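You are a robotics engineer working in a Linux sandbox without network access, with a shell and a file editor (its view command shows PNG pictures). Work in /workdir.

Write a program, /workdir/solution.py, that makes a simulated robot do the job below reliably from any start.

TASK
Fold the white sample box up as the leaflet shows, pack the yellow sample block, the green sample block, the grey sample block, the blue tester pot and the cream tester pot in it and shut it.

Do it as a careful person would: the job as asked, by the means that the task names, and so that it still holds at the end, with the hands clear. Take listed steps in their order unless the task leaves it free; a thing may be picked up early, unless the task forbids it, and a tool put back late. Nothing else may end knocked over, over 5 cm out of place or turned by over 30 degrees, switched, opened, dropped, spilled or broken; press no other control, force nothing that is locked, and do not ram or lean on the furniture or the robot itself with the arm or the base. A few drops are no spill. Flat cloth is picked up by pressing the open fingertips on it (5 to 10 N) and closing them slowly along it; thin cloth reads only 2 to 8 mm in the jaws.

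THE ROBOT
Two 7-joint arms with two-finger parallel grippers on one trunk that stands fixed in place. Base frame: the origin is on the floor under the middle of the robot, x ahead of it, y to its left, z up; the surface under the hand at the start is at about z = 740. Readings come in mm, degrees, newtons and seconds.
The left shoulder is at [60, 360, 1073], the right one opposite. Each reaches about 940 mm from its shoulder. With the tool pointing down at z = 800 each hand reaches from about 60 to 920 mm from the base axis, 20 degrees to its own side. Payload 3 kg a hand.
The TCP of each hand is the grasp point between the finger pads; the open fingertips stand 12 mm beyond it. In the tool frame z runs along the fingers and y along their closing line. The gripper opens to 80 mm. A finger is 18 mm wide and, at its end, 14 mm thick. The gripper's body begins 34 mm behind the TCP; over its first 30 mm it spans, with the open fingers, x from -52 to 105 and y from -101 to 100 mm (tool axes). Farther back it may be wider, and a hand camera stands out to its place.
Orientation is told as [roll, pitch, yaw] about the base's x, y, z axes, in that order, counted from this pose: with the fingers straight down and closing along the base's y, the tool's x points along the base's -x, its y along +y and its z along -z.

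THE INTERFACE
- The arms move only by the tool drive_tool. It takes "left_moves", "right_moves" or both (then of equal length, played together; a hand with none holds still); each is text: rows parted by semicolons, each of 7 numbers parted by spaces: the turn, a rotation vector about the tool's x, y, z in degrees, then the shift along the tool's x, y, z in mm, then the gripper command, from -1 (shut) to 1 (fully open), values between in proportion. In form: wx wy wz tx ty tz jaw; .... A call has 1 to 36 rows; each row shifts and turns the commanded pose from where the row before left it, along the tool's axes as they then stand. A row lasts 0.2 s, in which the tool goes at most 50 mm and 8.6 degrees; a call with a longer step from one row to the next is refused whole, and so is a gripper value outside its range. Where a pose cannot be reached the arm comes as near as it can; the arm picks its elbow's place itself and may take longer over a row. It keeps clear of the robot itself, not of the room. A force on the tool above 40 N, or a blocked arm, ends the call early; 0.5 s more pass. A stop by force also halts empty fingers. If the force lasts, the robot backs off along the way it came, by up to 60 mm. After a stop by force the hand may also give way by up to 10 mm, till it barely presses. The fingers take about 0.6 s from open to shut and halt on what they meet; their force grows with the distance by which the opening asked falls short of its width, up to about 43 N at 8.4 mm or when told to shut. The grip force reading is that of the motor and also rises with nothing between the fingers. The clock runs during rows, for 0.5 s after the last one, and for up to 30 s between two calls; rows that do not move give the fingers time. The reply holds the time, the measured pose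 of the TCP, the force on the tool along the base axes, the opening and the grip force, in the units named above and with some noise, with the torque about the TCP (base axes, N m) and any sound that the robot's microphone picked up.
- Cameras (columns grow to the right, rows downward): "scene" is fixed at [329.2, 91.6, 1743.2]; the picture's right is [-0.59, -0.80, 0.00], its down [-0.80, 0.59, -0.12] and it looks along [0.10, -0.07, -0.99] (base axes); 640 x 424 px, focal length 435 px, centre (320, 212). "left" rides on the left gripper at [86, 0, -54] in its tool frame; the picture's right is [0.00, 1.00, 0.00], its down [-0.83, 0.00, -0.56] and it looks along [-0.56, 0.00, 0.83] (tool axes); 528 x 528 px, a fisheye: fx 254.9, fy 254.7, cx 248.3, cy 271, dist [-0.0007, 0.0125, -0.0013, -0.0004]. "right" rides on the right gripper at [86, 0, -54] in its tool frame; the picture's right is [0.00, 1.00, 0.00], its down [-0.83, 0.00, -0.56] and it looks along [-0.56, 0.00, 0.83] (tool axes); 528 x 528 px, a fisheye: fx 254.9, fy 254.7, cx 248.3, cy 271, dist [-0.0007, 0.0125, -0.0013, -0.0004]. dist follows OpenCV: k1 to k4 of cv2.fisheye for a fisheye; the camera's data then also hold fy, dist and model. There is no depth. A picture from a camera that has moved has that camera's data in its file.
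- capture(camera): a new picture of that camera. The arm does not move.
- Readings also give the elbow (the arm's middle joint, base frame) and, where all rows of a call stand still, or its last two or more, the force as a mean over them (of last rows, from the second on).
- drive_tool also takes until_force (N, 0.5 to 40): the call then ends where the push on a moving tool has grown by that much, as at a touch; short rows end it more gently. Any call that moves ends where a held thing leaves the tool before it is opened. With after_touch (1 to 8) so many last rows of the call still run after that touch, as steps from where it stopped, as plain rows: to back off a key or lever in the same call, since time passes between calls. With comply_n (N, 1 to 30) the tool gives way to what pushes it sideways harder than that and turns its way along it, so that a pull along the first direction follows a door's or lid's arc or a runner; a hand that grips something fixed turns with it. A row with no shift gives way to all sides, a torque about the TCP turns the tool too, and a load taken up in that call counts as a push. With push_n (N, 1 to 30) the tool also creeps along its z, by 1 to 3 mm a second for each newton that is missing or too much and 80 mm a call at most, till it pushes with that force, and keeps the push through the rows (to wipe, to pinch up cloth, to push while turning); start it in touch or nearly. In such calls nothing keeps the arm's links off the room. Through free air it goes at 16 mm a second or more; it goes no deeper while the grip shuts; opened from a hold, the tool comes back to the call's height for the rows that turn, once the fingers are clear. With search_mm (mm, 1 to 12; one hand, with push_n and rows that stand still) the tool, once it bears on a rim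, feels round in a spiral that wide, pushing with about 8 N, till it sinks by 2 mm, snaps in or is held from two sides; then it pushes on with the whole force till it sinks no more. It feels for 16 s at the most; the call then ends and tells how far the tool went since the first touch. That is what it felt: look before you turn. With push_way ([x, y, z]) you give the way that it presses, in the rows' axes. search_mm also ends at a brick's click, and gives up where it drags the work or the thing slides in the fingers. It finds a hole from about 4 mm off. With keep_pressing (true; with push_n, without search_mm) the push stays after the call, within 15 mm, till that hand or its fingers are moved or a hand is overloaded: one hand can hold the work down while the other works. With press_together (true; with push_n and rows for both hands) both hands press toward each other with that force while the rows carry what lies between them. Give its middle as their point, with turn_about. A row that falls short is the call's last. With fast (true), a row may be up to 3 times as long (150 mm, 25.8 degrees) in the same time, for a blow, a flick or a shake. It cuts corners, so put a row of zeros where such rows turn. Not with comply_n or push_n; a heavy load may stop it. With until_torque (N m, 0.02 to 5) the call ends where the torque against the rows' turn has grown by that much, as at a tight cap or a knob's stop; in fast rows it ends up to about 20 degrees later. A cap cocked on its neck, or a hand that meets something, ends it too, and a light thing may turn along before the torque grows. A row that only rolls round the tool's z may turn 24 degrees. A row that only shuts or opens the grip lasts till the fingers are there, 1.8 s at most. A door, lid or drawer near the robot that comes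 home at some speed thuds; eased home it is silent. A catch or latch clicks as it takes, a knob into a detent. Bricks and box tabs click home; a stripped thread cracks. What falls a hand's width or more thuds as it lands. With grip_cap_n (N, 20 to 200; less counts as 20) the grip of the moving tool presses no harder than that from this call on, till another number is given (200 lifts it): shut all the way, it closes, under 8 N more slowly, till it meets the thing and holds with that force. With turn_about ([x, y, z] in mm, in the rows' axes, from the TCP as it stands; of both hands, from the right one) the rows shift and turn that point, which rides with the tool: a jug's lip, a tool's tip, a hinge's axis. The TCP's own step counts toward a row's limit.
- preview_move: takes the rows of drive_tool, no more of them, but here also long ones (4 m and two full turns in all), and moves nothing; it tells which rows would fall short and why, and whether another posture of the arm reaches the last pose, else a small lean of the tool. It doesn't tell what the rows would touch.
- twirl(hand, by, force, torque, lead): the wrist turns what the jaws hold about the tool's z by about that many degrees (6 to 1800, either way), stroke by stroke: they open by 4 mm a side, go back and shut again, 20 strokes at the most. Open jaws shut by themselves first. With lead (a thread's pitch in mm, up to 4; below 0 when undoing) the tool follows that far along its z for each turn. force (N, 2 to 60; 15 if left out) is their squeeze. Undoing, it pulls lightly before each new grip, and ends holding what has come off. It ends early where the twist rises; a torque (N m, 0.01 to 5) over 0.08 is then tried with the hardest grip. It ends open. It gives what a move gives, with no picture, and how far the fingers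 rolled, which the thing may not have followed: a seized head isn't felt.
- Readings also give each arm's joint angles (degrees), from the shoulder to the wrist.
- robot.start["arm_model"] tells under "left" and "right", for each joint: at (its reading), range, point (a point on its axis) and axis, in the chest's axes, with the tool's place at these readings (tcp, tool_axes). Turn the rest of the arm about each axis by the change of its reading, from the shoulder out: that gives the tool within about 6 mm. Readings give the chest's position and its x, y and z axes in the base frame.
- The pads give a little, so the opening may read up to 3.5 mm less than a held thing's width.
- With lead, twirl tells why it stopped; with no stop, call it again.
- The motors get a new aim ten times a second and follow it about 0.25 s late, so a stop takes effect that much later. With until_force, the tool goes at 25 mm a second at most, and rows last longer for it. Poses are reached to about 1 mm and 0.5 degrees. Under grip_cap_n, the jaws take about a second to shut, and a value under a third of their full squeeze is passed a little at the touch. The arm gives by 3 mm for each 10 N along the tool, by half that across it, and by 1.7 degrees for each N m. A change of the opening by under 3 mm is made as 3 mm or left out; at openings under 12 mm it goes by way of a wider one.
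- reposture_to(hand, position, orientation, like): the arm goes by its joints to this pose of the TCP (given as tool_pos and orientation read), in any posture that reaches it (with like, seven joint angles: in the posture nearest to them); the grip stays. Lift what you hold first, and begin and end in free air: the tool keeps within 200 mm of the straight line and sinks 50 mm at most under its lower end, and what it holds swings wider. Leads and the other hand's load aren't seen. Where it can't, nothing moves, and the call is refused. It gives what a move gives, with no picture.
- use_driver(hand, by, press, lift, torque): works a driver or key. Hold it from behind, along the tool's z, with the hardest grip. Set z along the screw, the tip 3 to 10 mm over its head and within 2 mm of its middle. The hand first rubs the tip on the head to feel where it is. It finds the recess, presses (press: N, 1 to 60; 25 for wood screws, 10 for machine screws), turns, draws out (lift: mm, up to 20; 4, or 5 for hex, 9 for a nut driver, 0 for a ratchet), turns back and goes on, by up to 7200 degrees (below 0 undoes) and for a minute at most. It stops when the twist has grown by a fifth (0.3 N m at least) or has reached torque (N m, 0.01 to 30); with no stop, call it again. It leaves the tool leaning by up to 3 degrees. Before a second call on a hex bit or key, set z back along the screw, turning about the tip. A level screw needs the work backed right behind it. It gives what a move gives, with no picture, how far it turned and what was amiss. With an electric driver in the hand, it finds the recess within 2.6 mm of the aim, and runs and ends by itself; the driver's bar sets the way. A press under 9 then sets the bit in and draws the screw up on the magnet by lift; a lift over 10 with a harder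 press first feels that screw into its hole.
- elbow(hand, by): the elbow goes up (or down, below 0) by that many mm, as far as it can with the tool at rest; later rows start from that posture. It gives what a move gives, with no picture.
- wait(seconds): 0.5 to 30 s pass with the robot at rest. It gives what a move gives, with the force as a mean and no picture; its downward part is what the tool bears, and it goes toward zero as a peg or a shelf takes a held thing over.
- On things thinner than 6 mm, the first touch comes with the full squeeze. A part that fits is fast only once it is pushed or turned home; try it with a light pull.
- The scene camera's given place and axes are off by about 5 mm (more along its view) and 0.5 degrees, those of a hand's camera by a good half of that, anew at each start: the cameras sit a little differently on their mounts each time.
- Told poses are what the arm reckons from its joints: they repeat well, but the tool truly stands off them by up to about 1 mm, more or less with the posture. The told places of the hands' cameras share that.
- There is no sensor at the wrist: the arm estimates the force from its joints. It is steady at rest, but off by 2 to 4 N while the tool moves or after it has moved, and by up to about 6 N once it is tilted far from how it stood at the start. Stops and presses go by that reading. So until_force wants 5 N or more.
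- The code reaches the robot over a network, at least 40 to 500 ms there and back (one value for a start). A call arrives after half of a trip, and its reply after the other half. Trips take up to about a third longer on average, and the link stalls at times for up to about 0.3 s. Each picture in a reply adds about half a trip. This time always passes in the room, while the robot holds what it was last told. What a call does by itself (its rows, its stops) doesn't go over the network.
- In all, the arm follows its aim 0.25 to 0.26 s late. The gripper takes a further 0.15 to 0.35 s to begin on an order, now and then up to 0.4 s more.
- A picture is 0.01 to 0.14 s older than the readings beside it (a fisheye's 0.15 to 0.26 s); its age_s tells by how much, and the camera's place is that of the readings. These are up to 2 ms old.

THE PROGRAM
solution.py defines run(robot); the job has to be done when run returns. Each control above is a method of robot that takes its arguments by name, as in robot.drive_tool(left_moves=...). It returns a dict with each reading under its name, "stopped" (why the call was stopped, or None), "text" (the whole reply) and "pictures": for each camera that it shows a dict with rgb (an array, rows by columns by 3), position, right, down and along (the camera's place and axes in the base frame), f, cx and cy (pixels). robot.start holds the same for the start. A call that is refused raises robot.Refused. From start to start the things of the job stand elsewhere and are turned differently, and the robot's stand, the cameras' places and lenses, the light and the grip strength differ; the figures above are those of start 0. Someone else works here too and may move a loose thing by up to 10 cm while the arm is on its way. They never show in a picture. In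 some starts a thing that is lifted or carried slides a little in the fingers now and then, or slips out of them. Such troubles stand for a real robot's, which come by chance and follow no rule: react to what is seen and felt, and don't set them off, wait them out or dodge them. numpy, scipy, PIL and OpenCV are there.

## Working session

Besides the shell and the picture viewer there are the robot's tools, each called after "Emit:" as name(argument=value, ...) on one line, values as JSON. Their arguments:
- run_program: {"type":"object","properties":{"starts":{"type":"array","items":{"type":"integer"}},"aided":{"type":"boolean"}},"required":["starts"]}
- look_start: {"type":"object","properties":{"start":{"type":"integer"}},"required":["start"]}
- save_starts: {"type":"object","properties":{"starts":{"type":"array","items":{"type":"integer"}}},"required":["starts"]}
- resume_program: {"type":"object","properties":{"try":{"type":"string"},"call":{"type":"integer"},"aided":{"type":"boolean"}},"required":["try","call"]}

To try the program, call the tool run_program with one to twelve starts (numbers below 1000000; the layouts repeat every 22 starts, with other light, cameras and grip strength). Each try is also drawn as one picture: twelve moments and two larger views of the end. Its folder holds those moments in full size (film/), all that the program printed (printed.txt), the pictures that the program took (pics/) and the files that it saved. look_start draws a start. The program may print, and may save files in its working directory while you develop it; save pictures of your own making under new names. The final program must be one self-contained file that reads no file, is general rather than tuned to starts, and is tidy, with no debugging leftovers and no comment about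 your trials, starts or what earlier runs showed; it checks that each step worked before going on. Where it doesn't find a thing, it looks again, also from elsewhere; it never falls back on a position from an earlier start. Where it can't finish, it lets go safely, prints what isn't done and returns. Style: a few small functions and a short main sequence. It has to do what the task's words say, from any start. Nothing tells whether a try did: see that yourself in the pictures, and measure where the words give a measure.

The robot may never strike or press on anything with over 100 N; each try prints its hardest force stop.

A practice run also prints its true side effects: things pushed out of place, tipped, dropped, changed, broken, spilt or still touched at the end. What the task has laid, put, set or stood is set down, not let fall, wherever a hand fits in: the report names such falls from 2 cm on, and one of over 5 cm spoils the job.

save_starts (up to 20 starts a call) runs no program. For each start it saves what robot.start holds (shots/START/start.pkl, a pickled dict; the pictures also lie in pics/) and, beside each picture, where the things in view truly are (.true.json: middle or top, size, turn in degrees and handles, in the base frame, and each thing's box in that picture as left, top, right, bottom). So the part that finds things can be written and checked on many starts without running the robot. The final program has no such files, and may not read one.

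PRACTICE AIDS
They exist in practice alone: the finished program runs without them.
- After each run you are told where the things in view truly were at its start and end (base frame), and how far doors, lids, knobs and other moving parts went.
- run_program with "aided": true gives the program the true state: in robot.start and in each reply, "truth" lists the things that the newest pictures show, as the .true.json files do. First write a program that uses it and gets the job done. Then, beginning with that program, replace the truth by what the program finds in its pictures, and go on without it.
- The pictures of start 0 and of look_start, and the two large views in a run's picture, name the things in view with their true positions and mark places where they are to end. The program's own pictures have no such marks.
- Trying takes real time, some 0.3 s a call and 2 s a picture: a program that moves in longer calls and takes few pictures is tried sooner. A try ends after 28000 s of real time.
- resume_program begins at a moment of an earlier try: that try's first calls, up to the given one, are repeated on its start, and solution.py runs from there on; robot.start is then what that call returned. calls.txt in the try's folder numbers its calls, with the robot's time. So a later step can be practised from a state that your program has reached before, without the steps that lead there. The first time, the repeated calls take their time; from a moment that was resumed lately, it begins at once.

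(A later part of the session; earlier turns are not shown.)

Emit:
run_program(starts=[2012,2013,2014,2015,2016,2017,2018,2019,2020,2021])

```text
start 2012: the program ran to its end; ended at 1995 s after 872 calls; force stops 0; side effects: none; picture: runs/104_start2012/film.png
truly, at the start (base frame, mm): white sample box middle [376.0, -17.0, 741.0], turned -155.0 degrees; yellow sample block middle [672.0, 229.0, 749.0], turned 124.0 degrees; white sample box inside top [377.0, -18.0, 743.0], turned -155.0 degrees; green sample block middle [604.0, 63.0, 749.0], turned -100.0 degrees; grey sample block middle [632.0, -96.0, 749.0], turned 26.0 degrees; blue tester pot middle [638.0, -170.0, 749.0], turned -174.0 degrees; cream tester pot middle [632.0, -273.0, 749.0], turned -63.0 degrees; white sample box left front ear middle [427.0, 125.0, 741.0], turned to -0.0 degrees (shut 90.0, open 0.0); white sample box left side middle [472.0, 27.0, 741.0], turned to 0.0 degrees (shut 90.0, open 0.0); white sample box front wall middle [332.0, 79.0, 741.0], turned to -0.0 degrees (shut 90.0, open 0.0); white sample box wall top middle [321.0, 103.0, 741.0], turned to -0.0 degrees (shut 90.0, open 0.0); white sample box inner wall middle [310.0, 128.0, 741.0], turned to 0.0 degrees (shut 90.0, open 0.0); white sample box lid flap middle [502.0, -290.0, 741.0], turned to 0.0 degrees (shut 90.0, open 0.0); white sample box left back ear middle [515.0, -68.0, 741.0], turned to 0.0 degrees (shut 90.0, open 0.0); white sample box lid middle [462.0, -203.0, 741.0], turned to 0.0 degrees (shut 90.0, open 0.0); white sample box left lid wing middle [549.0, -166.0, 741.0], turned to 0.0 degrees (shut 90.0, open 0.0)
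truly, at the end (base frame, mm): white sample box middle [459.0, 123.0, 741.0], turned 177.0 degrees; white sample box inside top [459.0, 121.0, 743.0], turned 177.0 degrees; white sample box wall top middle [463.0, 201.0, 788.0], turned to 91.6 degrees (shut 90.0, open 0.0); sprayer pump barrel middle [804.0, 393.0, 815.0], turned -60.0 degrees; white sample box front wall middle [463.0, 205.0, 765.0], turned to 89.4 degrees (shut 90.0, open 0.0); white sample box inner wall middle [463.0, 197.0, 765.0], turned to 87.6 degrees (shut 90.0, open 0.0); white sample box lid flap middle [463.0, 193.0, 765.0], turned to 85.3 degrees (shut 90.0, open 0.0); utility room door lever middle [866.0, -591.0, 1021.0], turned to -0.0 degrees (shut 0.0, open 40.0); white sample box left side middle [541.0, 119.0, 765.0], turned to 89.6 degrees (shut 90.0, open 0.0); white sample box left lid wing middle [537.0, 115.0, 768.0], turned to 88.4 degrees (shut 90.0, open 0.0); white sample box lid middle [459.0, 116.0, 786.0], turned to 94.4 degrees (shut 90.0, open 0.0); leaflet middle [803.0, -85.0, 873.0], turned -93.0 degrees; orange scrap tray middle [540.0, 480.0, 752.0], turned -90.0 degrees
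truly, parts that move: white sample box left front ear turns from 90 (shut) to 0 (open) degrees: -0 at the start, -14.2 to 146.8 on the way, 89.6 at the end; white sample box left side turns from 90 (shut) to 0 (open) degrees: 0 at the start, 0 to 141.3 on the way, 89.6 at the end; white sample box front wall turns from 90 (shut) to 0 (open) degrees: -0 at the start, -0 to 90.6 on the way, 89.4 at the end; white sample box wall top turns from 90 (shut) to 0 (open) degrees: -0 at the start, -0.3 to 98.6 on the way, 91.6 at the end; white sample box inner wall turns from 90 (shut) to 0 (open) degrees: 0 at the start, -1.2 to 104.7 on the way, 87.6 at the end; white sample box lid flap turns from 90 (shut) to 0 (open) degrees: 0 at the start, 0 to 120.8 on the way, 85.3 at the end; white sample box left back ear turns from 90 (shut) to 0 (open) degrees: 0 at the start, -14.1 to 145.9 on the way, 89.4 at the end; white sample box lid turns from 90 (shut) to 0 (open) degrees: 0 at the start, -0.5 to 94.4 on the way, 94.4 at the end
Trouble: the right arm has no room
The box is folded, packed and shut.

start 2013: the program ran to its end; ended at 2021 s after 839 calls; force stops 1, the hardest at 40 N; side effects: none; picture: runs/104_start2013/film.png
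truly, at the start (base frame, mm): white sample box middle [461.0, 41.0, 741.0], turned 154.0 degrees; yellow sample block middle [668.0, 218.0, 749.0], turned 6.0 degrees; white sample box inside top [460.0, 39.0, 743.0], turned 154.0 degrees; green sample block middle [668.0, 98.0, 749.0], turned -149.0 degrees; grey sample block middle [688.0, -5.0, 749.0], turned -94.0 degrees; blue tester pot middle [661.0, -265.0, 749.0], turned -92.0 degrees; cream tester pot middle [640.0, -79.0, 749.0], turned 112.0 degrees; white sample box inner wall middle [531.0, 183.0, 741.0], turned to 0.0 degrees (shut 90.0, open 0.0); white sample box left front ear middle [603.0, 91.0, 741.0], turned to -0.0 degrees (shut 90.0, open 0.0); white sample box wall top middle [519.0, 159.0, 741.0], turned to -0.0 degrees (shut 90.0, open 0.0); white sample box front wall middle [507.0, 135.0, 741.0], turned to -0.0 degrees (shut 90.0, open 0.0); leaflet middle [850.0, 45.0, 873.0], turned -89.0 degrees; white sample box right front ear middle [414.0, 184.0, 741.0], turned to -0.0 degrees (shut 90.0, open 0.0); white sample box left side middle [555.0, -6.0, 741.0], turned to 0.0 degrees (shut 90.0, open 0.0); white sample box left lid wing middle [454.0, -188.0, 741.0], turned to 0.0 degrees (shut 90.0, open 0.0); sprayer pump barrel middle [854.0, 443.0, 815.0], turned -60.0 degrees
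truly, at the end (base frame, mm): white sample box inside top [468.0, 120.0, 743.0], turned -179.0 degrees; white sample box wall top middle [467.0, 201.0, 788.0], turned to 90.6 degrees (shut 90.0, open 0.0); white sample box front wall middle [467.0, 204.0, 765.0], turned to 89.4 degrees (shut 90.0, open 0.0); white sample box inner wall middle [467.0, 197.0, 765.0], turned to 88.5 degrees (shut 90.0, open 0.0); white sample box lid flap middle [467.0, 192.0, 764.0], turned to 85.0 degrees (shut 90.0, open 0.0); white sample box left side middle [550.0, 123.0, 765.0], turned to 89.6 degrees (shut 90.0, open 0.0); white sample box left lid wing middle [546.0, 119.0, 767.0], turned to 88.7 degrees (shut 90.0, open 0.0); utility room door lever middle [916.0, -541.0, 1021.0], turned to -0.0 degrees (shut 0.0, open 40.0); white sample box lid middle [468.0, 115.0, 786.0], turned to 94.7 degrees (shut 90.0, open 0.0); sprayer pump barrel middle [854.0, 443.0, 815.0], turned -60.0 degrees; orange scrap tray middle [590.0, 530.0, 752.0], turned -90.0 degrees
truly, parts that move: white sample box inner wall turns from 90 (shut) to 0 (open) degrees: 0 at the start, -1 to 105.2 on the way, 88.5 at the end; white sample box left front ear turns from 90 (shut) to 0 (open) degrees: -0 at the start, -14.1 to 146.1 on the way, 89.6 at the end; white sample box wall top turns from 90 (shut) to 0 (open) degrees: -0 at the start, -0.3 to 98.1 on the way, 90.6 at the end; white sample box front wall turns from 90 (shut) to 0 (open) degrees: -0 at the start, -0 to 90.6 on the way, 89.4 at the end; white sample box right front ear turns from 90 (shut) to 0 (open) degrees: -0 at the start, -24.5 to 146.1 on the way, 89.6 at the end; white sample box left side turns from 90 (shut) to 0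 (open) degrees: 0 at the start, 0 to 141.2 on the way, 89.6 at the end; white sample box left lid wing turns from 90 (shut) to 0 (open) degrees: 0 at the start, 0 to 153.8 on the way, 88.7 at the end; white sample box right side turns from 90 (shut) to 0 (open) degrees: 0 at the start, 0 to 144.8 on the way, 90.2 at the end
The box is folded, packed and shut.

start 2014: the program ran to its end; ended at 2306 s after 1148 calls; force stops 0; side effects: none; picture: runs/104_start2014/film.png
truly, at the start (base frame, mm): white sample box middle [732.0, 26.0, 742.0], turned -2.0 degrees; yellow sample block middle [525.0, -194.0, 749.0], turned -71.0 degrees; white sample box inside top [732.0, 27.0, 743.0], turned -2.0 degrees; green sample block middle [525.0, -114.0, 749.0], turned 107.0 degrees; grey sample block middle [551.0, 153.0, 749.0], turned -112.0 degrees; blue tester pot middle [604.0, -347.0, 749.0], turned 125.0 degrees; cream tester pot middle [532.0, 12.0, 749.0], turned 99.0 degrees; leaflet middle [352.0, -15.0, 873.0], turned 98.0 degrees; sprayer pump barrel middle [346.0, -493.0, 815.0], turned 120.0 degrees; orange scrap tray middle [610.0, -580.0, 752.0], turned 90.0 degrees; white sample box left back ear middle [630.0, 134.0, 742.0], turned to -0.0 degrees (shut 90.0, open 0.0); white sample box left side middle [626.0, 29.0, 742.0], turned to -0.0 degrees (shut 90.0, open 0.0); white sample box inner wall middle [726.0, -133.0, 742.0], turned to 0.0 degrees (shut 90.0, open 0.0); white sample box left front ear middle [623.0, -78.0, 742.0], turned to 0.0 degrees (shut 90.0, open 0.0); white sample box left lid wing middle [643.0, 237.0, 741.0], turned to 0.0 degrees (shut 90.0, open 0.0); white sample box wall top middle [727.0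, -106.0, 742.0], turned to 0.0 degrees (shut 90.0, open 0.0)
truly, at the end (base frame, mm): white sample box inside top [648.0, -215.0, 743.0], turned 8.0 degrees; white sample box wall top middle [659.0, -294.0, 788.0], turned to 91.2 degrees (shut 90.0, open 0.0); white sample box front wall middle [660.0, -298.0, 765.0], turned to 89.4 degrees (shut 90.0, open 0.0); white sample box inner wall middle [659.0, -291.0, 765.0], turned to 88.0 degrees (shut 90.0, open 0.0); white sample box lid flap middle [658.0, -286.0, 763.0], turned to 85.5 degrees (shut 90.0, open 0.0); orange scrap tray middle [610.0, -580.0, 752.0], turned 90.0 degrees; worn piston seal middle [730.0, -620.0, 747.0], turned 90.0 degrees; brass gland middle [660.0, -770.0, 855.0], turned 90.0 degrees; white sample box lid middle [648.0, -210.0, 785.0], turned to 94.3 degrees (shut 90.0, open 0.0); blue packing ring middle [660.0, -770.0, 843.0], turned 90.0 degrees; leather packing ring middle [660.0, -770.0, 832.0], turned 90.0 degrees; white sample box right side middle [729.0, -205.0, 765.0], turned to 89.6 degrees (shut 90.0, open 0.0); white sample box right lid wing middle [725.0, -202.0, 767.0], turned to 88.7 degrees (shut 90.0, open 0.0); blue packing ring middle [660.0, -770.0, 821.0], turned 90.0 degrees; white sample box left side middle [568.0, -228.0, 765.0], turned to 90.0 degrees (shut 90.0, open 0.0); white sample box left lid wing middle [571.0, -223.0, 767.0], turned to 88.0 degrees (shut 90.0, open 0.0)
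truly, parts that move: white sample box left back ear turns from 90 (shut) to 0 (open) degrees: -0 at the start, -23.1 to 145.1 on the way, 89.5 at the end; white sample box left side turns from 90 (shut) to 0 (open) degrees: -0 at the start, -0 to 144.3 on the way, 90 at the end; white sample box inner wall turns from 90 (shut) to 0 (open) degrees: 0 at the start, -1.1 to 105.8 on the way, 88 at the end; white sample box left front ear turns from 90 (shut) to 0 (open) degrees: 0 at the start, -23.1 to 146.1 on the way, 89.6 at the end; white sample box left lid wing turns from 90 (shut) to 0 (open) degrees: 0 at the start, 0 to 157.7 on the way, 88 at the end; white sample box wall top turns from 90 (shut) to 0 (open) degrees: 0 at the start, -0.3 to 97.7 on the way, 91.2 at the end; white sample box front wall turns from 90 (shut) to 0 (open) degrees: 0 at the start, -0.2 to 90.6 on the way, 89.4 at the end; white sample box lid turns from 90 (shut) to 0 (open) degrees: 0.1 at the start, -1.1 to 94.3 on the way, 94.3 at the end
Trouble: the card did not fold
Trouble: the yellow sample block was not grasped
The box is folded, packed and shut.

start 2015: the program ran to its end; ended at 2271 s after 1074 calls; force stops 0; side effects: none; picture: runs/104_start2015/film.png
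truly, at the start (base frame, mm): white sample box middle [710.0, -209.0, 742.0], turned 9.0 degrees; yellow sample block middle [417.0, -244.0, 749.0], turned -78.0 degrees; white sample box inside top [710.0, -207.0, 743.0], turned 9.0 degrees; green sample block middle [511.0, -93.0, 749.0], turned 59.0 degrees; grey sample block middle [541.0, 260.0, 749.0], turned -36.0 degrees; blue tester pot middle [503.0, 3.0, 749.0], turned 130.0 degrees; cream tester pot middle [523.0, 122.0, 749.0], turned -141.0 degrees; white sample box lid flap middle [664.0, 88.0, 741.0], turned to -0.0 degrees (shut 90.0, open 0.0); white sample box left front ear middle [623.0, -331.0, 742.0], turned to 0.0 degrees (shut 90.0, open 0.0); white sample box left side middle [606.0, -225.0, 742.0], turned to -0.0 degrees (shut 90.0, open 0.0); sprayer pump barrel middle [346.0, -443.0, 815.0], turned 120.0 degrees; leaflet middle [349.0, 37.0, 873.0], turned 92.0 degrees; white sample box left lid wing middle [585.0, -18.0, 741.0], turned to 0.0 degrees (shut 90.0, open 0.0); white sample box lid middle [679.0, -6.0, 741.0], turned to 0.1 degrees (shut 90.0, open 0.0); white sample box front wall middle [726.0, -313.0, 742.0], turned to 0.0 degrees (shut 90.0, open 0.0); white sample box wall top middle [731.0, -340.0, 742.0], turned to 0.0 degrees (shut 90.0, open 0.0)
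truly, at the end (base frame, mm): white sample box inside top [644.0, -185.0, 743.0], turned 1.0 degrees; white sample box wall top middle [646.0, -265.0, 789.0], turned to 89.7 degrees (shut 90.0, open 0.0); white sample box front wall middle [646.0, -268.0, 765.0], turned to 89.4 degrees (shut 90.0, open 0.0); white sample box inner wall middle [646.0, -261.0, 765.0], turned to 89.5 degrees (shut 90.0, open 0.0); white sample box lid flap middle [645.0, -257.0, 763.0], turned to 85.3 degrees (shut 90.0, open 0.0); orange scrap tray middle [610.0, -530.0, 752.0], turned 90.0 degrees; white sample box lid middle [644.0, -180.0, 785.0], turned to 94.5 degrees (shut 90.0, open 0.0); worn piston seal middle [730.0, -570.0, 747.0], turned 90.0 degrees; brass gland middle [660.0, -720.0, 855.0], turned 90.0 degrees; white sample box right side middle [725.0, -185.0, 765.0], turned to 89.6 degrees (shut 90.0, open 0.0); white sample box right lid wing middle [721.0, -180.0, 767.0], turned to 88.0 degrees (shut 90.0, open 0.0); blue packing ring middle [660.0, -720.0, 843.0], turned 90.0 degrees; leather packing ring middle [660.0, -720.0, 832.0], turned 90.0 degrees; white sample box left lid wing middle [566.0, -184.0, 767.0], turned to 88.3 degrees (shut 90.0, open 0.0); white sample box left side middle [562.0, -188.0, 765.0], turned to 89.8 degrees (shut 90.0, open 0.0); blue packing ring middle [660.0, -720.0, 821.0], turned 90.0 degrees
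truly, parts that move: white sample box lid flap turns from 90 (shut) to 0 (open) degrees: -0 at the start, -0 to 120.6 on the way, 85.3 at the end; white sample box left front ear turns from 90 (shut) to 0 (open) degrees: 0 at the start, -17.1 to 145.9 on the way, 89.6 at the end; white sample box left side turns from 90 (shut) to 0 (open) degrees: -0 at the start, -0 to 142.1 on the way, 89.8 at the end; white sample box left lid wing turns from 90 (shut) to 0 (open) degrees: 0 at the start, 0 to 150.6 on the way, 88.3 at the end; white sample box lid turns from 90 (shut) to 0 (open) degrees: 0.1 at the start, -1.1 to 94.5 on the way, 94.5 at the end; white sample box front wall turns from 90 (shut) to 0 (open) degrees: 0 at the start, -0.8 to 90.6 on the way, 89.4 at the end; white sample box wall top turns from 90 (shut) to 0 (open) degrees: 0 at the start, -0.3 to 97.9 on the way, 89.7 at the end; white sample box right lid wing turns from 90 (shut) to 0 (open) degrees: 0 at the start, 0 to 153 on the way, 88 at the end
Trouble: the cream tester pot was not grasped
Trouble: a sample slipped out of the fingers
The box is folded, packed and shut.

start 2016: the program ran to its end; ended at 1728 s after 843 calls; force stops 0; side effects: none; picture: runs/104_start2016/film.png
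truly, at the start (base frame, mm): white sample box middle [455.0, 200.0, 742.0], turned -170.0 degrees; yellow sample block middle [670.0, 190.0, 749.0], turned -148.0 degrees; white sample box inside top [455.0, 198.0, 743.0], turned -170.0 degrees; green sample block middle [636.0, 106.0, 749.0], turned -107.0 degrees; grey sample block middle [667.0, -14.0, 749.0], turned -68.0 degrees; blue tester pot middle [554.0, -249.0, 749.0], turned -3.0 degrees; cream tester pot middle [601.0, -166.0, 749.0], turned -112.0 degrees; white sample box left front ear middle [539.0, 324.0, 742.0], turned to 0.0 degrees (shut 90.0, open 0.0); white sample box front wall middle [436.0, 304.0, 742.0], turned to 0.0 degrees (shut 90.0, open 0.0); white sample box wall top middle [432.0, 330.0, 742.0], turned to 0.0 degrees (shut 90.0, open 0.0); white sample box left side middle [558.0, 218.0, 742.0], turned to -0.0 degrees (shut 90.0, open 0.0); white sample box inner wall middle [427.0, 356.0, 742.0], turned to 0.0 degrees (shut 90.0, open 0.0); white sample box right front ear middle [333.0, 287.0, 742.0], turned to 0.0 degrees (shut 90.0, open 0.0); white sample box right side middle [351.0, 182.0, 742.0], turned to -0.0 degrees (shut 90.0, open 0.0); white sample box left back ear middle [576.0, 115.0, 742.0], turned to -0.0 degrees (shut 90.0, open 0.0); leaflet middle [823.0, 0.0, 873.0], turned -89.0 degrees
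truly, at the end (base frame, mm): white sample box inside top [466.0, 115.0, 743.0], turned -180.0 degrees; white sample box wall top middle [466.0, 195.0, 789.0], turned to 90.0 degrees (shut 90.0, open 0.0); white sample box front wall middle [465.0, 198.0, 765.0], turned to 89.4 degrees (shut 90.0, open 0.0); white sample box inner wall middle [466.0, 191.0, 765.0], turned to 89.1 degrees (shut 90.0, open 0.0); white sample box lid flap middle [466.0, 186.0, 763.0], turned to 84.7 degrees (shut 90.0, open 0.0); white sample box left side middle [548.0, 117.0, 765.0], turned to 89.6 degrees (shut 90.0, open 0.0); utility room door lever middle [916.0, -541.0, 1021.0], turned to -0.0 degrees (shut 0.0, open 40.0); white sample box left lid wing middle [543.0, 112.0, 767.0], turned to 89.0 degrees (shut 90.0, open 0.0); white sample box lid middle [466.0, 109.0, 785.0], turned to 95.0 degrees (shut 90.0, open 0.0); sprayer pump barrel middle [854.0, 443.0, 815.0], turned -60.0 degrees; orange scrap tray middle [590.0, 530.0, 752.0], turned -90.0 degrees
truly, parts that move: white sample box left front ear turns from 90 (shut) to 0 (open) degrees: 0 at the start, -17.6 to 146.1 on the way, 89.6 at the end; white sample box front wall turns from 90 (shut) to 0 (open) degrees: 0 at the start, 0 to 90.6 on the way, 89.4 at the end; white sample box wall top turns from 90 (shut) to 0 (open) degrees: 0 at the start, -0.3 to 97.7 on the way, 90 at the end; white sample box left side turns from 90 (shut) to 0 (open) degrees: -0 at the start, -0 to 142.3 on the way, 89.6 at the end; white sample box inner wall turns from 90 (shut) to 0 (open) degrees: 0 at the start, -1 to 106.8 on the way, 89.1 at the end; white sample box right front ear turns from 90 (shut) to 0 (open) degrees: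 0 at the start, -25.7 to 146.3 on the way, 89.6 at the end; white sample box right side turns from 90 (shut) to 0 (open) degrees: -0 at the start, -0 to 145.2 on the way, 89.9 at the end; white sample box left back ear turns from 90 (shut) to 0 (open) degrees: -0 at the start, -17.5 to 145.1 on the way, 89.4 at the end
The box is folded, packed and shut.

start 2017: the program ran to its end; ended at 1903 s after 887 calls; force stops 1, the hardest at 40 N; side effects: none; picture: runs/104_start2017/film.png
truly, at the start (base frame, mm): white sample box middle [457.0, -129.0, 742.0], turned -179.0 degrees; yellow sample block middle [658.0, 69.0, 749.0], turned 0.0 degrees; white sample box inside top [457.0, -130.0, 743.0], turned -179.0 degrees; green sample block middle [716.0, 214.0, 749.0], turned 57.0 degrees; grey sample block middle [743.0, -74.0, 749.0], turned 43.0 degrees; blue tester pot middle [537.0, 134.0, 749.0], turned -1.0 degrees; cream tester pot middle [659.0, -257.0, 749.0], turned -1.0 degrees; white sample box left back ear middle [564.0, -231.0, 742.0], turned to -0.0 degrees (shut 90.0, open 0.0); white sample box left side middle [562.0, -126.0, 742.0], turned to -0.0 degrees (shut 90.0, open 0.0); white sample box back wall middle [459.0, -234.0, 742.0], turned to -0.1 degrees (shut 90.0, open 0.0); white sample box left lid wing middle [557.0, -335.0, 741.0], turned to 0.0 degrees (shut 90.0, open 0.0); white sample box lid middle [462.0, -334.0, 741.0], turned to 0.1 degrees (shut 90.0, open 0.0); white sample box left front ear middle [559.0, -19.0, 742.0], turned to 0.0 degrees (shut 90.0, open 0.0); white sample box right back ear middle [354.0, -236.0, 742.0], turned to -0.0 degrees (shut 90.0, open 0.0); white sample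 box front wall middle [454.0, -23.0, 742.0], turned to 0.0 degrees (shut 90.0, open 0.0); white sample box right side middle [351.0, -131.0, 742.0], turned to -0.0 degrees (shut 90.0, open 0.0)
truly, at the end (base frame, mm): white sample box inside top [492.0, 139.0, 743.0], turned 178.0 degrees; white sample box wall top middle [495.0, 219.0, 788.0], turned to 91.1 degrees (shut 90.0, open 0.0); white sample box front wall middle [495.0, 222.0, 765.0], turned to 89.4 degrees (shut 90.0, open 0.0); white sample box inner wall middle [495.0, 215.0, 765.0], turned to 88.0 degrees (shut 90.0, open 0.0); white sample box lid flap middle [495.0, 211.0, 763.0], turned to 84.7 degrees (shut 90.0, open 0.0); white sample box lid middle [491.0, 133.0, 785.0], turned to 94.9 degrees (shut 90.0, open 0.0); white sample box left side middle [573.0, 137.0, 765.0], turned to 89.6 degrees (shut 90.0, open 0.0); orange scrap tray middle [640.0, 480.0, 752.0], turned -90.0 degrees; white sample box right lid wing middle [414.0, 139.0, 767.0], turned to 88.6 degrees (shut 90.0, open 0.0); white sample box right side middle [410.0, 144.0, 765.0], turned to 90.0 degrees (shut 90.0, open 0.0); worn piston seal middle [520.0, 520.0, 747.0], turned -90.0 degrees
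truly, parts that move: white sample box left back ear turns from 90 (shut) to 0 (open) degrees: -0 at the start, -21 to 145.6 on the way, 89.4 at the end; white sample box left side turns from 90 (shut) to 0 (open) degrees: -0 at the start, -0 to 143.5 on the way, 89.6 at the end; white sample box back wall turns from 90 (shut) to 0 (open) degrees: -0.1 at the start, -0.1 to 90.5 on the way, 87.4 at the end; white sample box left lid wing turns from 90 (shut) to 0 (open) degrees: 0 at the start, 0 to 153.3 on the way, 88.8 at the end; white sample box lid turns from 90 (shut) to 0 (open) degrees: 0.1 at the start, -0.4 to 94.9 on the way, 94.9 at the end; white sample box left front ear turns from 90 (shut) to 0 (open) degrees: 0 at the start, -21.1 to 145.9 on the way, 89.6 at the end; white sample box right back ear turns from 90 (shut) to 0 (open) degrees: -0 at the start, -24.5 to 145.6 on the way, 89.4 at the end; white sample box front wall turns from 90 (shut) to 0 (open) degrees: 0 at the start, -1.7 to 90.6 on the way, 89.4 at the end
Trouble: the right arm was held up
The box is folded, packed and shut.

start 2018: the program ran to its end; ended at 1859 s after 797 calls; force stops 0; side effects: none; picture: runs/104_start2018/film.png
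truly, at the start (base frame, mm): white sample box middle [470.0, 126.0, 741.0], turned -161.0 degrees; yellow sample block middle [630.0, 253.0, 749.0], turned 22.0 degrees; white sample box inside top [470.0, 124.0, 743.0], turned -161.0 degrees; green sample block middle [816.0, 247.0, 749.0], turned 10.0 degrees; grey sample block middle [635.0, -34.0, 752.0], turned -180.0 degrees; blue tester pot middle [654.0, -265.0, 749.0], turned 109.0 degrees; cream tester pot middle [674.0, -187.0, 749.0], turned -84.0 degrees; white sample box wall top middle [427.0, 251.0, 741.0], turned to -0.0 degrees (shut 90.0, open 0.0); white sample box inner wall middle [418.0, 276.0, 741.0], turned to -0.0 degrees (shut 90.0, open 0.0); white sample box front wall middle [436.0, 225.0, 741.0], turned to -0.0 degrees (shut 90.0, open 0.0); white sample box left front ear middle [534.0, 261.0, 741.0], turned to -0.0 degrees (shut 90.0, open 0.0); white sample box right front ear middle [336.0, 193.0, 741.0], turned to -0.0 degrees (shut 90.0, open 0.0); white sample box left side middle [569.0, 160.0, 741.0], turned to 0.0 degrees (shut 90.0, open 0.0); white sample box right side middle [370.0, 92.0, 741.0], turned to -0.0 degrees (shut 90.0, open 0.0); white sample box lid flap middle [567.0, -159.0, 741.0], turned to 0.0 degrees (shut 90.0, open 0.0); white sample box back wall middle [504.0, 26.0, 741.0], turned to -0.0 degrees (shut 90.0, open 0.0)
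truly, at the end (base frame, mm): white sample box middle [472.0, 127.0, 741.0], turned 176.0 degrees; white sample box inside top [472.0, 125.0, 743.0], turned 176.0 degrees; white sample box wall top middle [477.0, 205.0, 789.0], turned to 90.0 degrees (shut 90.0, open 0.0); white sample box lid flap middle [476.0, 197.0, 770.0], turned to 86.9 degrees (shut 90.0, open 0.0); white sample box front wall middle [477.0, 208.0, 765.0], turned to 89.4 degrees (shut 90.0, open 0.0); white sample box inner wall middle [476.0, 201.0, 765.0], turned to 89.1 degrees (shut 90.0, open 0.0); white sample box left lid wing middle [549.0, 118.0, 771.0], turned to 88.5 degrees (shut 90.0, open 0.0); white sample box lid middle [471.0, 120.0, 789.0], turned to 92.6 degrees (shut 90.0, open 0.0); white sample box left side middle [553.0, 121.0, 765.0], turned to 89.5 degrees (shut 90.0, open 0.0); utility room door lever middle [916.0, -541.0, 1021.0], turned to -0.0 degrees (shut 0.0, open 40.0); sprayer pump barrel middle [854.0, 443.0, 815.0], turned -60.0 degrees; orange scrap tray middle [590.0, 530.0, 752.0], turned -90.0 degrees; white sample box right lid wing middle [394.0, 128.0, 771.0], turned to 88.5 degrees (shut 90.0, open 0.0)
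truly, parts that move: white sample box wall top turns from 90 (shut) to 0 (open) degrees: -0 at the start, -0.3 to 97.4 on the way, 90 at the end; white sample box inner wall turns from 90 (shut) to 0 (open) degrees: -0 at the start, -0.9 to 107 on the way, 89.1 at the end; white sample box front wall turns from 90 (shut) to 0 (open) degrees: -0 at the start, -1 to 90.6 on the way, 89.4 at the end; white sample box left front ear turns from 90 (shut) to 0 (open) degrees: -0 at the start, -13.6 to 146.6 on the way, 89.6 at the end; white sample box right front ear turns from 90 (shut) to 0 (open) degrees: -0 at the start, -27.4 to 146.1 on the way, 89.6 at the end; white sample box left side turns from 90 (shut) to 0 (open) degrees: 0 at the start, 0 to 141 on the way, 89.5 at the end; white sample box right side turns from 90 (shut) to 0 (open) degrees: -0 at the start, -0 to 145.9 on the way, 89.9 at the end; white sample box lid flap turns from 90 (shut) to 0 (open) degrees: 0 at the start, 0 to 125.2 on the way, 86.9 at the end
The box is folded, packed and shut.

start 2019: the program ran to its end; ended at 1820 s after 903 calls; force stops 1, the hardest at 40 N; side effects: none; picture: runs/104_start2019/film.png
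truly, at the start (base frame, mm): white sample box middle [432.0, -18.0, 742.0], turned -157.0 degrees; yellow sample block middle [678.0, 219.0, 749.0], turned -110.0 degrees; white sample box inside top [432.0, -19.0, 743.0], turned -157.0 degrees; green sample block middle [594.0, 139.0, 749.0], turned 38.0 degrees; grey sample block middle [670.0, 30.0, 749.0], turned -107.0 degrees; blue tester pot middle [678.0, -103.0, 749.0], turned 101.0 degrees; cream tester pot middle [681.0, -223.0, 749.0], turned 150.0 degrees; white sample box left front ear middle [487.0, 122.0, 742.0], turned to 0.0 degrees (shut 90.0, open 0.0); white sample box lid flap middle [548.0, -295.0, 741.0], turned to -0.0 degrees (shut 90.0, open 0.0); white sample box lid middle [511.0, -207.0, 741.0], turned to 0.1 degrees (shut 90.0, open 0.0); white sample box left lid wing middle [600.0, -173.0, 741.0], turned to 0.0 degrees (shut 90.0, open 0.0); sprayer pump barrel middle [854.0, 443.0, 815.0], turned -60.0 degrees; white sample box right lid wing middle [424.0, -246.0, 741.0], turned to 0.0 degrees (shut 90.0, open 0.0); white sample box left side middle [528.0, 23.0, 742.0], turned to -0.0 degrees (shut 90.0, open 0.0); orange scrap tray middle [590.0, 530.0, 752.0], turned -90.0 degrees; leaflet middle [854.0, 52.0, 873.0], turned -89.0 degrees
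truly, at the end (base frame, mm): white sample box inside top [470.0, 124.0, 743.0], turned -180.0 degrees; white sample box wall top middle [470.0, 204.0, 788.0], turned to 90.7 degrees (shut 90.0, open 0.0); white sample box front wall middle [470.0, 207.0, 765.0], turned to 89.4 degrees (shut 90.0, open 0.0); white sample box inner wall middle [470.0, 200.0, 765.0], turned to 88.5 degrees (shut 90.0, open 0.0); white sample box lid flap middle [470.0, 196.0, 763.0], turned to 85.4 degrees (shut 90.0, open 0.0); white sample box left side middle [552.0, 126.0, 765.0], turned to 89.6 degrees (shut 90.0, open 0.0); white sample box left lid wing middle [548.0, 122.0, 767.0], turned to 88.3 degrees (shut 90.0, open 0.0); white sample box lid middle [470.0, 119.0, 785.0], turned to 94.4 degrees (shut 90.0, open 0.0); utility room door lever middle [916.0, -541.0, 1021.0], turned to -0.0 degrees (shut 0.0, open 40.0); sprayer pump barrel middle [854.0, 443.0, 815.0], turned -60.0 degrees; orange scrap tray middle [590.0, 530.0, 752.0], turned -90.0 degrees
truly, parts that move: white sample box left front ear turns from 90 (shut) to 0 (open) degrees: 0 at the start, -18 to 146.3 on the way, 89.6 at the end; white sample box lid flap turns from 90 (shut) to 0 (open) degrees: -0 at the start, -0 to 119.6 on the way, 85.4 at the end; white sample box lid turns from 90 (shut) to 0 (open) degrees: 0.1 at the start, -0.4 to 94.4 on the way, 94.4 at the end; white sample box left lid wing turns from 90 (shut) to 0 (open) degrees: 0 at the start, 0 to 151.7 on the way, 88.3 at the end; white sample box right lid wing turns from 90 (shut) to 0 (open) degrees: 0 at the start, 0 to 156.7 on the way, 88.5 at the end; white sample box left side turns from 90 (shut) to 0 (open) degrees: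 -0 at the start, -0 to 142.4 on the way, 89.6 at the end; white sample box inner wall turns from 90 (shut) to 0 (open) degrees: 0 at the start, -1.3 to 109 on the way, 88.5 at the end; white sample box wall top turns from 90 (shut) to 0 (open) degrees: 0 at the start, -0.3 to 97.8 on the way, 90.7 at the end
Trouble: the green sample block was not grasped
The box is folded, packed and shut.

start 2020: the program ran to its end; ended at 1733 s after 828 calls; force stops 0; side effects: none; picture: runs/104_start2020/film.png
truly, at the start (base frame, mm): white sample box middle [427.0, -85.0, 741.0], turned -159.0 degrees; yellow sample block middle [581.0, 208.0, 749.0], turned -148.0 degrees; white sample box inside top [428.0, -86.0, 743.0], turned -159.0 degrees; green sample block middle [618.0, 45.0, 749.0], turned 162.0 degrees; grey sample block middle [636.0, -85.0, 749.0], turned -49.0 degrees; blue tester pot middle [648.0, -169.0, 749.0], turned -79.0 degrees; cream tester pot middle [660.0, -244.0, 749.0], turned -25.0 degrees; white sample box lid flap middle [533.0, -366.0, 741.0], turned to 0.0 degrees (shut 90.0, open 0.0); white sample box lid middle [499.0, -277.0, 741.0], turned to 0.0 degrees (shut 90.0, open 0.0); white sample box right lid wing middle [411.0, -313.0, 741.0], turned to 0.0 degrees (shut 90.0, open 0.0); white sample box left lid wing middle [589.0, -246.0, 741.0], turned to 0.0 degrees (shut 90.0, open 0.0); white sample box back wall middle [464.0, -183.0, 741.0], turned to -0.0 degrees (shut 90.0, open 0.0); white sample box left front ear middle [488.0, 53.0, 741.0], turned to -0.0 degrees (shut 90.0, open 0.0); white sample box right back ear middle [366.0, -220.0, 741.0], turned to 0.0 degrees (shut 90.0, open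 0.0); white sample box left back ear middle [562.0, -146.0, 741.0], turned to 0.0 degrees (shut 90.0, open 0.0); white sample box left side middle [526.0, -48.0, 741.0], turned to 0.0 degrees (shut 90.0, open 0.0)
truly, at the end (base frame, mm): white sample box inside top [459.0, 123.0, 743.0], turned -174.0 degrees; white sample box wall top middle [451.0, 203.0, 789.0], turned to 90.2 degrees (shut 90.0, open 0.0); orange scrap tray middle [590.0, 430.0, 752.0], turned -90.0 degrees; white sample box front wall middle [450.0, 206.0, 765.0], turned to 89.4 degrees (shut 90.0, open 0.0); white sample box left side middle [540.0, 133.0, 765.0], turned to 89.5 degrees (shut 90.0, open 0.0); white sample box left lid wing middle [536.0, 129.0, 767.0], turned to 88.3 degrees (shut 90.0, open 0.0); white sample box inner wall middle [451.0, 199.0, 765.0], turned to 88.9 degrees (shut 90.0, open 0.0); white sample box lid flap middle [452.0, 195.0, 763.0], turned to 86.1 degrees (shut 90.0, open 0.0); leaflet middle [845.0, -164.0, 873.0], turned -84.0 degrees; sprayer pump barrel middle [854.0, 343.0, 815.0], turned -60.0 degrees; white sample box lid middle [459.0, 119.0, 785.0], turned to 93.8 degrees (shut 90.0, open 0.0); brass gland middle [540.0, 620.0, 855.0], turned -90.0 degrees; blue packing ring middle [540.0, 620.0, 843.0], turned -90.0 degrees; worn piston seal middle [470.0, 470.0, 747.0], turned -90.0 degrees; leather packing ring middle [540.0, 620.0, 832.0], turned -90.0 degrees; blue packing ring middle [540.0, 620.0, 821.0], turned -90.0 degrees
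truly, parts that move: white sample box lid flap turns from 90 (shut) to 0 (open) degrees: 0 at the start, 0 to 126.5 on the way, 86.1 at the end; white sample box lid turns from 90 (shut) to 0 (open) degrees: 0 at the start, -0.5 to 93.8 on the way, 93.8 at the end; white sample box right lid wing turns from 90 (shut) to 0 (open) degrees: 0 at the start, 0 to 155.3 on the way, 88.4 at the end; white sample box left lid wing turns from 90 (shut) to 0 (open) degrees: 0 at the start, 0 to 152.2 on the way, 88.3 at the end; white sample box back wall turns from 90 (shut) to 0 (open) degrees: -0 at the start, -0.4 to 90.5 on the way, 88.7 at the end; white sample box left front ear turns from 90 (shut) to 0 (open) degrees: -0 at the start, -19.3 to 146 on the way, 89.6 at the end; white sample box right back ear turns from 90 (shut) to 0 (open) degrees: 0 at the start, -27.3 to 146.1 on the way, 89.5 at the end; white sample box left back ear turns from 90 (shut) to 0 (open) degrees: 0 at the start, -19.2 to 146.5 on the way, 89.5 at the end
Trouble: a sample slipped out of the fingers
The box is folded, packed and shut.

start 2021: the program ran to its end; ended at 2055 s after 851 calls; force stops 0; side effects: none; picture: runs/104_start2021/film.png
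truly, at the start (base frame, mm): white sample box middle [456.0, 62.0, 742.0], turned -15.0 degrees; yellow sample block middle [718.0, 262.0, 749.0], turned -54.0 degrees; white sample box inside top [456.0, 64.0, 743.0], turned -15.0 degrees; green sample block middle [674.0, 175.0, 749.0], turned -164.0 degrees; grey sample block middle [629.0, -9.0, 749.0], turned -87.0 degrees; blue tester pot middle [610.0, -144.0, 749.0], turned -71.0 degrees; cream tester pot middle [682.0, -265.0, 749.0], turned -111.0 degrees; white sample box right lid wing middle [602.0, 239.0, 741.0], turned to 0.0 degrees (shut 90.0, open 0.0); white sample box lid middle [509.0, 260.0, 741.0], turned to 0.1 degrees (shut 90.0, open 0.0); white sample box lid flap middle [534.0, 352.0, 741.0], turned to -0.0 degrees (shut 90.0, open 0.0); white sample box right back ear middle [585.0, 136.0, 742.0], turned to -0.0 degrees (shut 90.0, open 0.0); white sample box inner wall middle [415.0, -91.0, 742.0], turned to 0.0 degrees (shut 90.0, open 0.0); white sample box back wall middle [483.0, 164.0, 742.0], turned to -0.1 degrees (shut 90.0, open 0.0); white sample box right front ear middle [530.0, -69.0, 742.0], turned to 0.0 degrees (shut 90.0, open 0.0); white sample box wall top middle [422.0, -66.0, 742.0], turned to 0.0 degrees (shut 90.0, open 0.0); white sample box front wall middle [429.0, -40.0, 742.0], turned to 0.0 degrees (shut 90.0, open 0.0)
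truly, at the end (base frame, mm): white sample box inside top [471.0, -123.0, 743.0], turned -2.0 degrees; white sample box wall top middle [468.0, -203.0, 789.0], turned to 90.4 degrees (shut 90.0, open 0.0); white sample box front wall middle [468.0, -206.0, 765.0], turned to 89.4 degrees (shut 90.0, open 0.0); white sample box inner wall middle [468.0, -199.0, 765.0], turned to 88.7 degrees (shut 90.0, open 0.0); white sample box lid flap middle [468.0, -194.0, 764.0], turned to 85.0 degrees (shut 90.0, open 0.0); white sample box right side middle [552.0, -127.0, 765.0], turned to 89.6 degrees (shut 90.0, open 0.0); white sample box lid middle [471.0, -117.0, 786.0], turned to 94.7 degrees (shut 90.0, open 0.0); utility room door lever middle [916.0, -541.0, 1021.0], turned to -0.0 degrees (shut 0.0, open 40.0); sprayer pump barrel middle [854.0, 443.0, 815.0], turned -60.0 degrees; orange scrap tray middle [590.0, 530.0, 752.0], turned -90.0 degrees
truly, parts that move: white sample box right lid wing turns from 90 (shut) to 0 (open) degrees: 0 at the start, 0 to 154.1 on the way, 88.2 at the end; white sample box lid turns from 90 (shut) to 0 (open) degrees: 0.1 at the start, -0.5 to 94.7 on the way, 94.7 at the end; white sample box lid flap turns from 90 (shut) to 0 (open) degrees: -0 at the start, -0 to 123.4 on the way, 85 at the end; white sample box right back ear turns from 90 (shut) to 0 (open) degrees: -0 at the start, -18.9 to 146.5 on the way, 89.4 at the end; white sample box inner wall turns from 90 (shut) to 0 (open) degrees: 0 at the start, -1.2 to 109 on the way, 88.7 at the end; white sample box back wall turns from 90 (shut) to 0 (open) degrees: -0.1 at the start, -1.7 to 90.5 on the way, 87.5 at the end; white sample box right front ear turns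 from 90 (shut) to 0 (open) degrees: 0 at the start, -18.9 to 146.1 on the way, 89.6 at the end; white sample box wall top turns from 90 (shut) to 0 (open) degrees: 0 at the start, -0.3 to 98.6 on the way, 90.4 at the end
Trouble: a sample slipped out of the fingers
The box is folded, packed and shut.
```

```bash
cd /workdir; for s in 2012 2013 2014 2015 2016 2017 2018 2019 2020 2021; do d=runs/104_start$s; echo $s $(ls $d | tr '\n' ' ') $(ls $d/pics | wc -l); done; ls runs/104_start2018/film; ls runs/104_start2018/pics | tail -40; cat runs/104_start2018/printed.txt; history 2>/dev/null | tail; ls -t v | head; ls -t dev | head -20
```

```text
2012 calls.txt film film.png pics printed.txt solution.py 266
2013 calls.txt film film.png pics printed.txt solution.py 250
2014 calls.txt film film.png pics printed.txt solution.py 358
2015 calls.txt film film.png pics printed.txt solution.py 334
2016 calls.txt film film.png pics printed.txt solution.py 250
2017 calls.txt film film.png pics printed.txt solution.py 266
2018 calls.txt film film.png pics printed.txt solution.py 234
2019 calls.txt film film.png pics printed.txt solution.py 274
2020 calls.txt film film.png pics printed.txt solution.py 242
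2021 calls.txt film film.png pics printed.txt solution.py 250
00_0s.png
01_39s.png
02_103s.png
03_163s.png
04_288s.png
05_417s.png
06_656s.png
07_916s.png
08_1132s.png
09_1335s.png
10_1646s.png
11_1859s.png
750_left.json
750_left.png
752_right.json
752_right.png
754_left.json
754_left.png
756_right.json
756_right.png
761_right.json
761_right.png
763_left.json
763_left.png
778_left.json
778_left.png
780_right.json
780_right.png
782_left.json
782_left.png
784_right.json
784_right.png
788_right.json
788_right.png
790_left.json
790_left.png
806_left.json
806_left.png
808_right.json
808_right.png
810_left.json
810_left.png
812_right.json
812_right.png
816_left.json
816_left.png
818_right.json
818_right.png
856_left.json
856_left.png
858_right.json
858_right.png
The box is folded, packed and shut.
s.png
o1.txt
o2.txt
a.png
o.txt
blank.png
leaf.png
all18.png
all12.png
all6.png
sheet.py
evn.py
evk.py
evj.py
evh.py
evf.py
evr2.py
evr.py
evg.py
evs2.py
evs.py
data.py
evc.py
evi.py
evb.py
ik.py
dry2.py
mock.py
st.py
hook.py
```

View /workdir/runs/104_start2018/film.png

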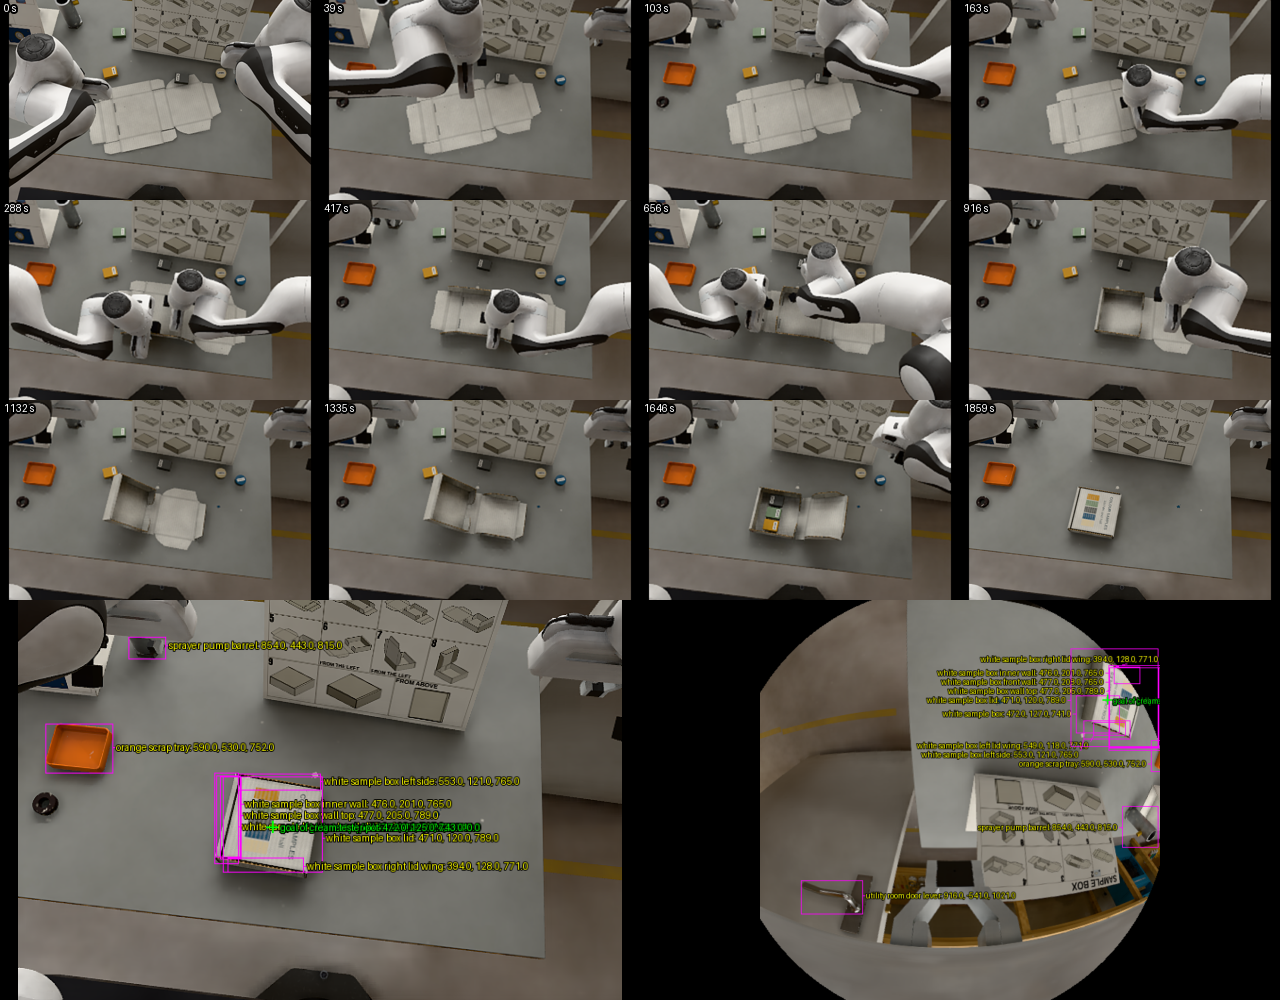

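```bash
cd /workdir; cat dev/sheet.py; ls runs/104_start2012/film
```

```text
"""for each try of a run: the last close view of the open box, and the last survey"""
import sys,glob; sys.path[:0]=['/workdir/dev']
from PIL import Image,ImageDraw
ds=sorted(glob.glob('/workdir/runs/%s_start*'%sys.argv[1])); A=Image.new('RGB',(400*4,300*3)); B=Image.new('RGB',(528*4,260*6))
for k,d in enumerate(ds):
    fs=sorted(glob.glob(d+'/pics/*.png'),key=lambda f:int(f.split('/')[-1].split('_')[0]))
    pair=[Image.open(f).convert('RGB').crop((0,20,528,320)) for f in fs[-6:-4]]
    S=Image.new('RGB',(1056,300)); [S.paste(p,(528*i,0)) for i,p in enumerate(pair)]
    yield_=None
    S.save('/tmp/open%d.png'%k)
    for i,f in enumerate(fs[-2:]): B.paste(Image.open(f).convert('RGB').crop((0,30,528,290)),(1056*(k%2)+528*i,260*(k//2)))
    ImageDraw.Draw(B).text((1056*(k%2)+4,260*(k//2)+4),d[-4:],fill='yellow')
B.save('/tmp/shut.png')
import json,numpy as np
from data import *
G=build()
for k,d in enumerate(ds):
    fs=sorted(glob.glob(d+'/pics/*.png'),key=lambda f:int(f.split('/')[-1].split('_')[0])); near=loadpic(fs[-4]); p=np.array(near['position']); best=[]
    c=p+np.array(near['along'])*(p[2]-760)/-near['along'][2]
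    for f in fs[-6:-4]:
        v=G['View'](loadpic(f),np.zeros(6)); b=G['Bench'].__new__(G['Bench'])
        poses=G['grid']((p[0]-60,p[0]+60,8),(-260,260,8),(-12,12,4)); poses=np.vstack([poses,poses+[0,0,180]]); q,s=G['fit']([v],G['CARD'],G['TRAY'],poses,8)
        l=v.lens; x,y,z=(np.array([*q[:2],760])-v.place)@v.axes; r=np.hypot(x,y); t=np.arctan2(r,z)/r; best.append((s-t*r,f,l['cx']+l['f']*t*x,l['cy']+l['fy']*t*y))
    _,f,u,w=max(best); im=Image.open(f).convert('RGB').crop((u-100,w-75,u+100,w+75)).resize((400,300),Image.LANCZOS).point(lambda v:255*(v/255)**.7)
    ImageDraw.Draw(im).text((4,4),d[-4:],fill='yellow'); A.paste(im,(400*(k%4),300*(k//4)))
A.save('/tmp/open.png')
00_0s.png
01_55s.png
02_105s.png
03_184s.png
04_295s.png
05_436s.png
06_718s.png
07_939s.png
08_1166s.png
09_1438s.png
10_1681s.png
11_1995s.png
```

```bash
cd /workdir; timeout 500 python3 dev/sheet.py 104; ls -l /tmp/open.png /tmp/shut.png; cmp solution.py bak/solution_run103.py && echo same
```

```text
-rw-r--r-- 1 agent agent 1164707 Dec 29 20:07 /tmp/open.png
-rw-r--r-- 1 agent agent 3295693 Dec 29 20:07 /tmp/shut.png
same
```

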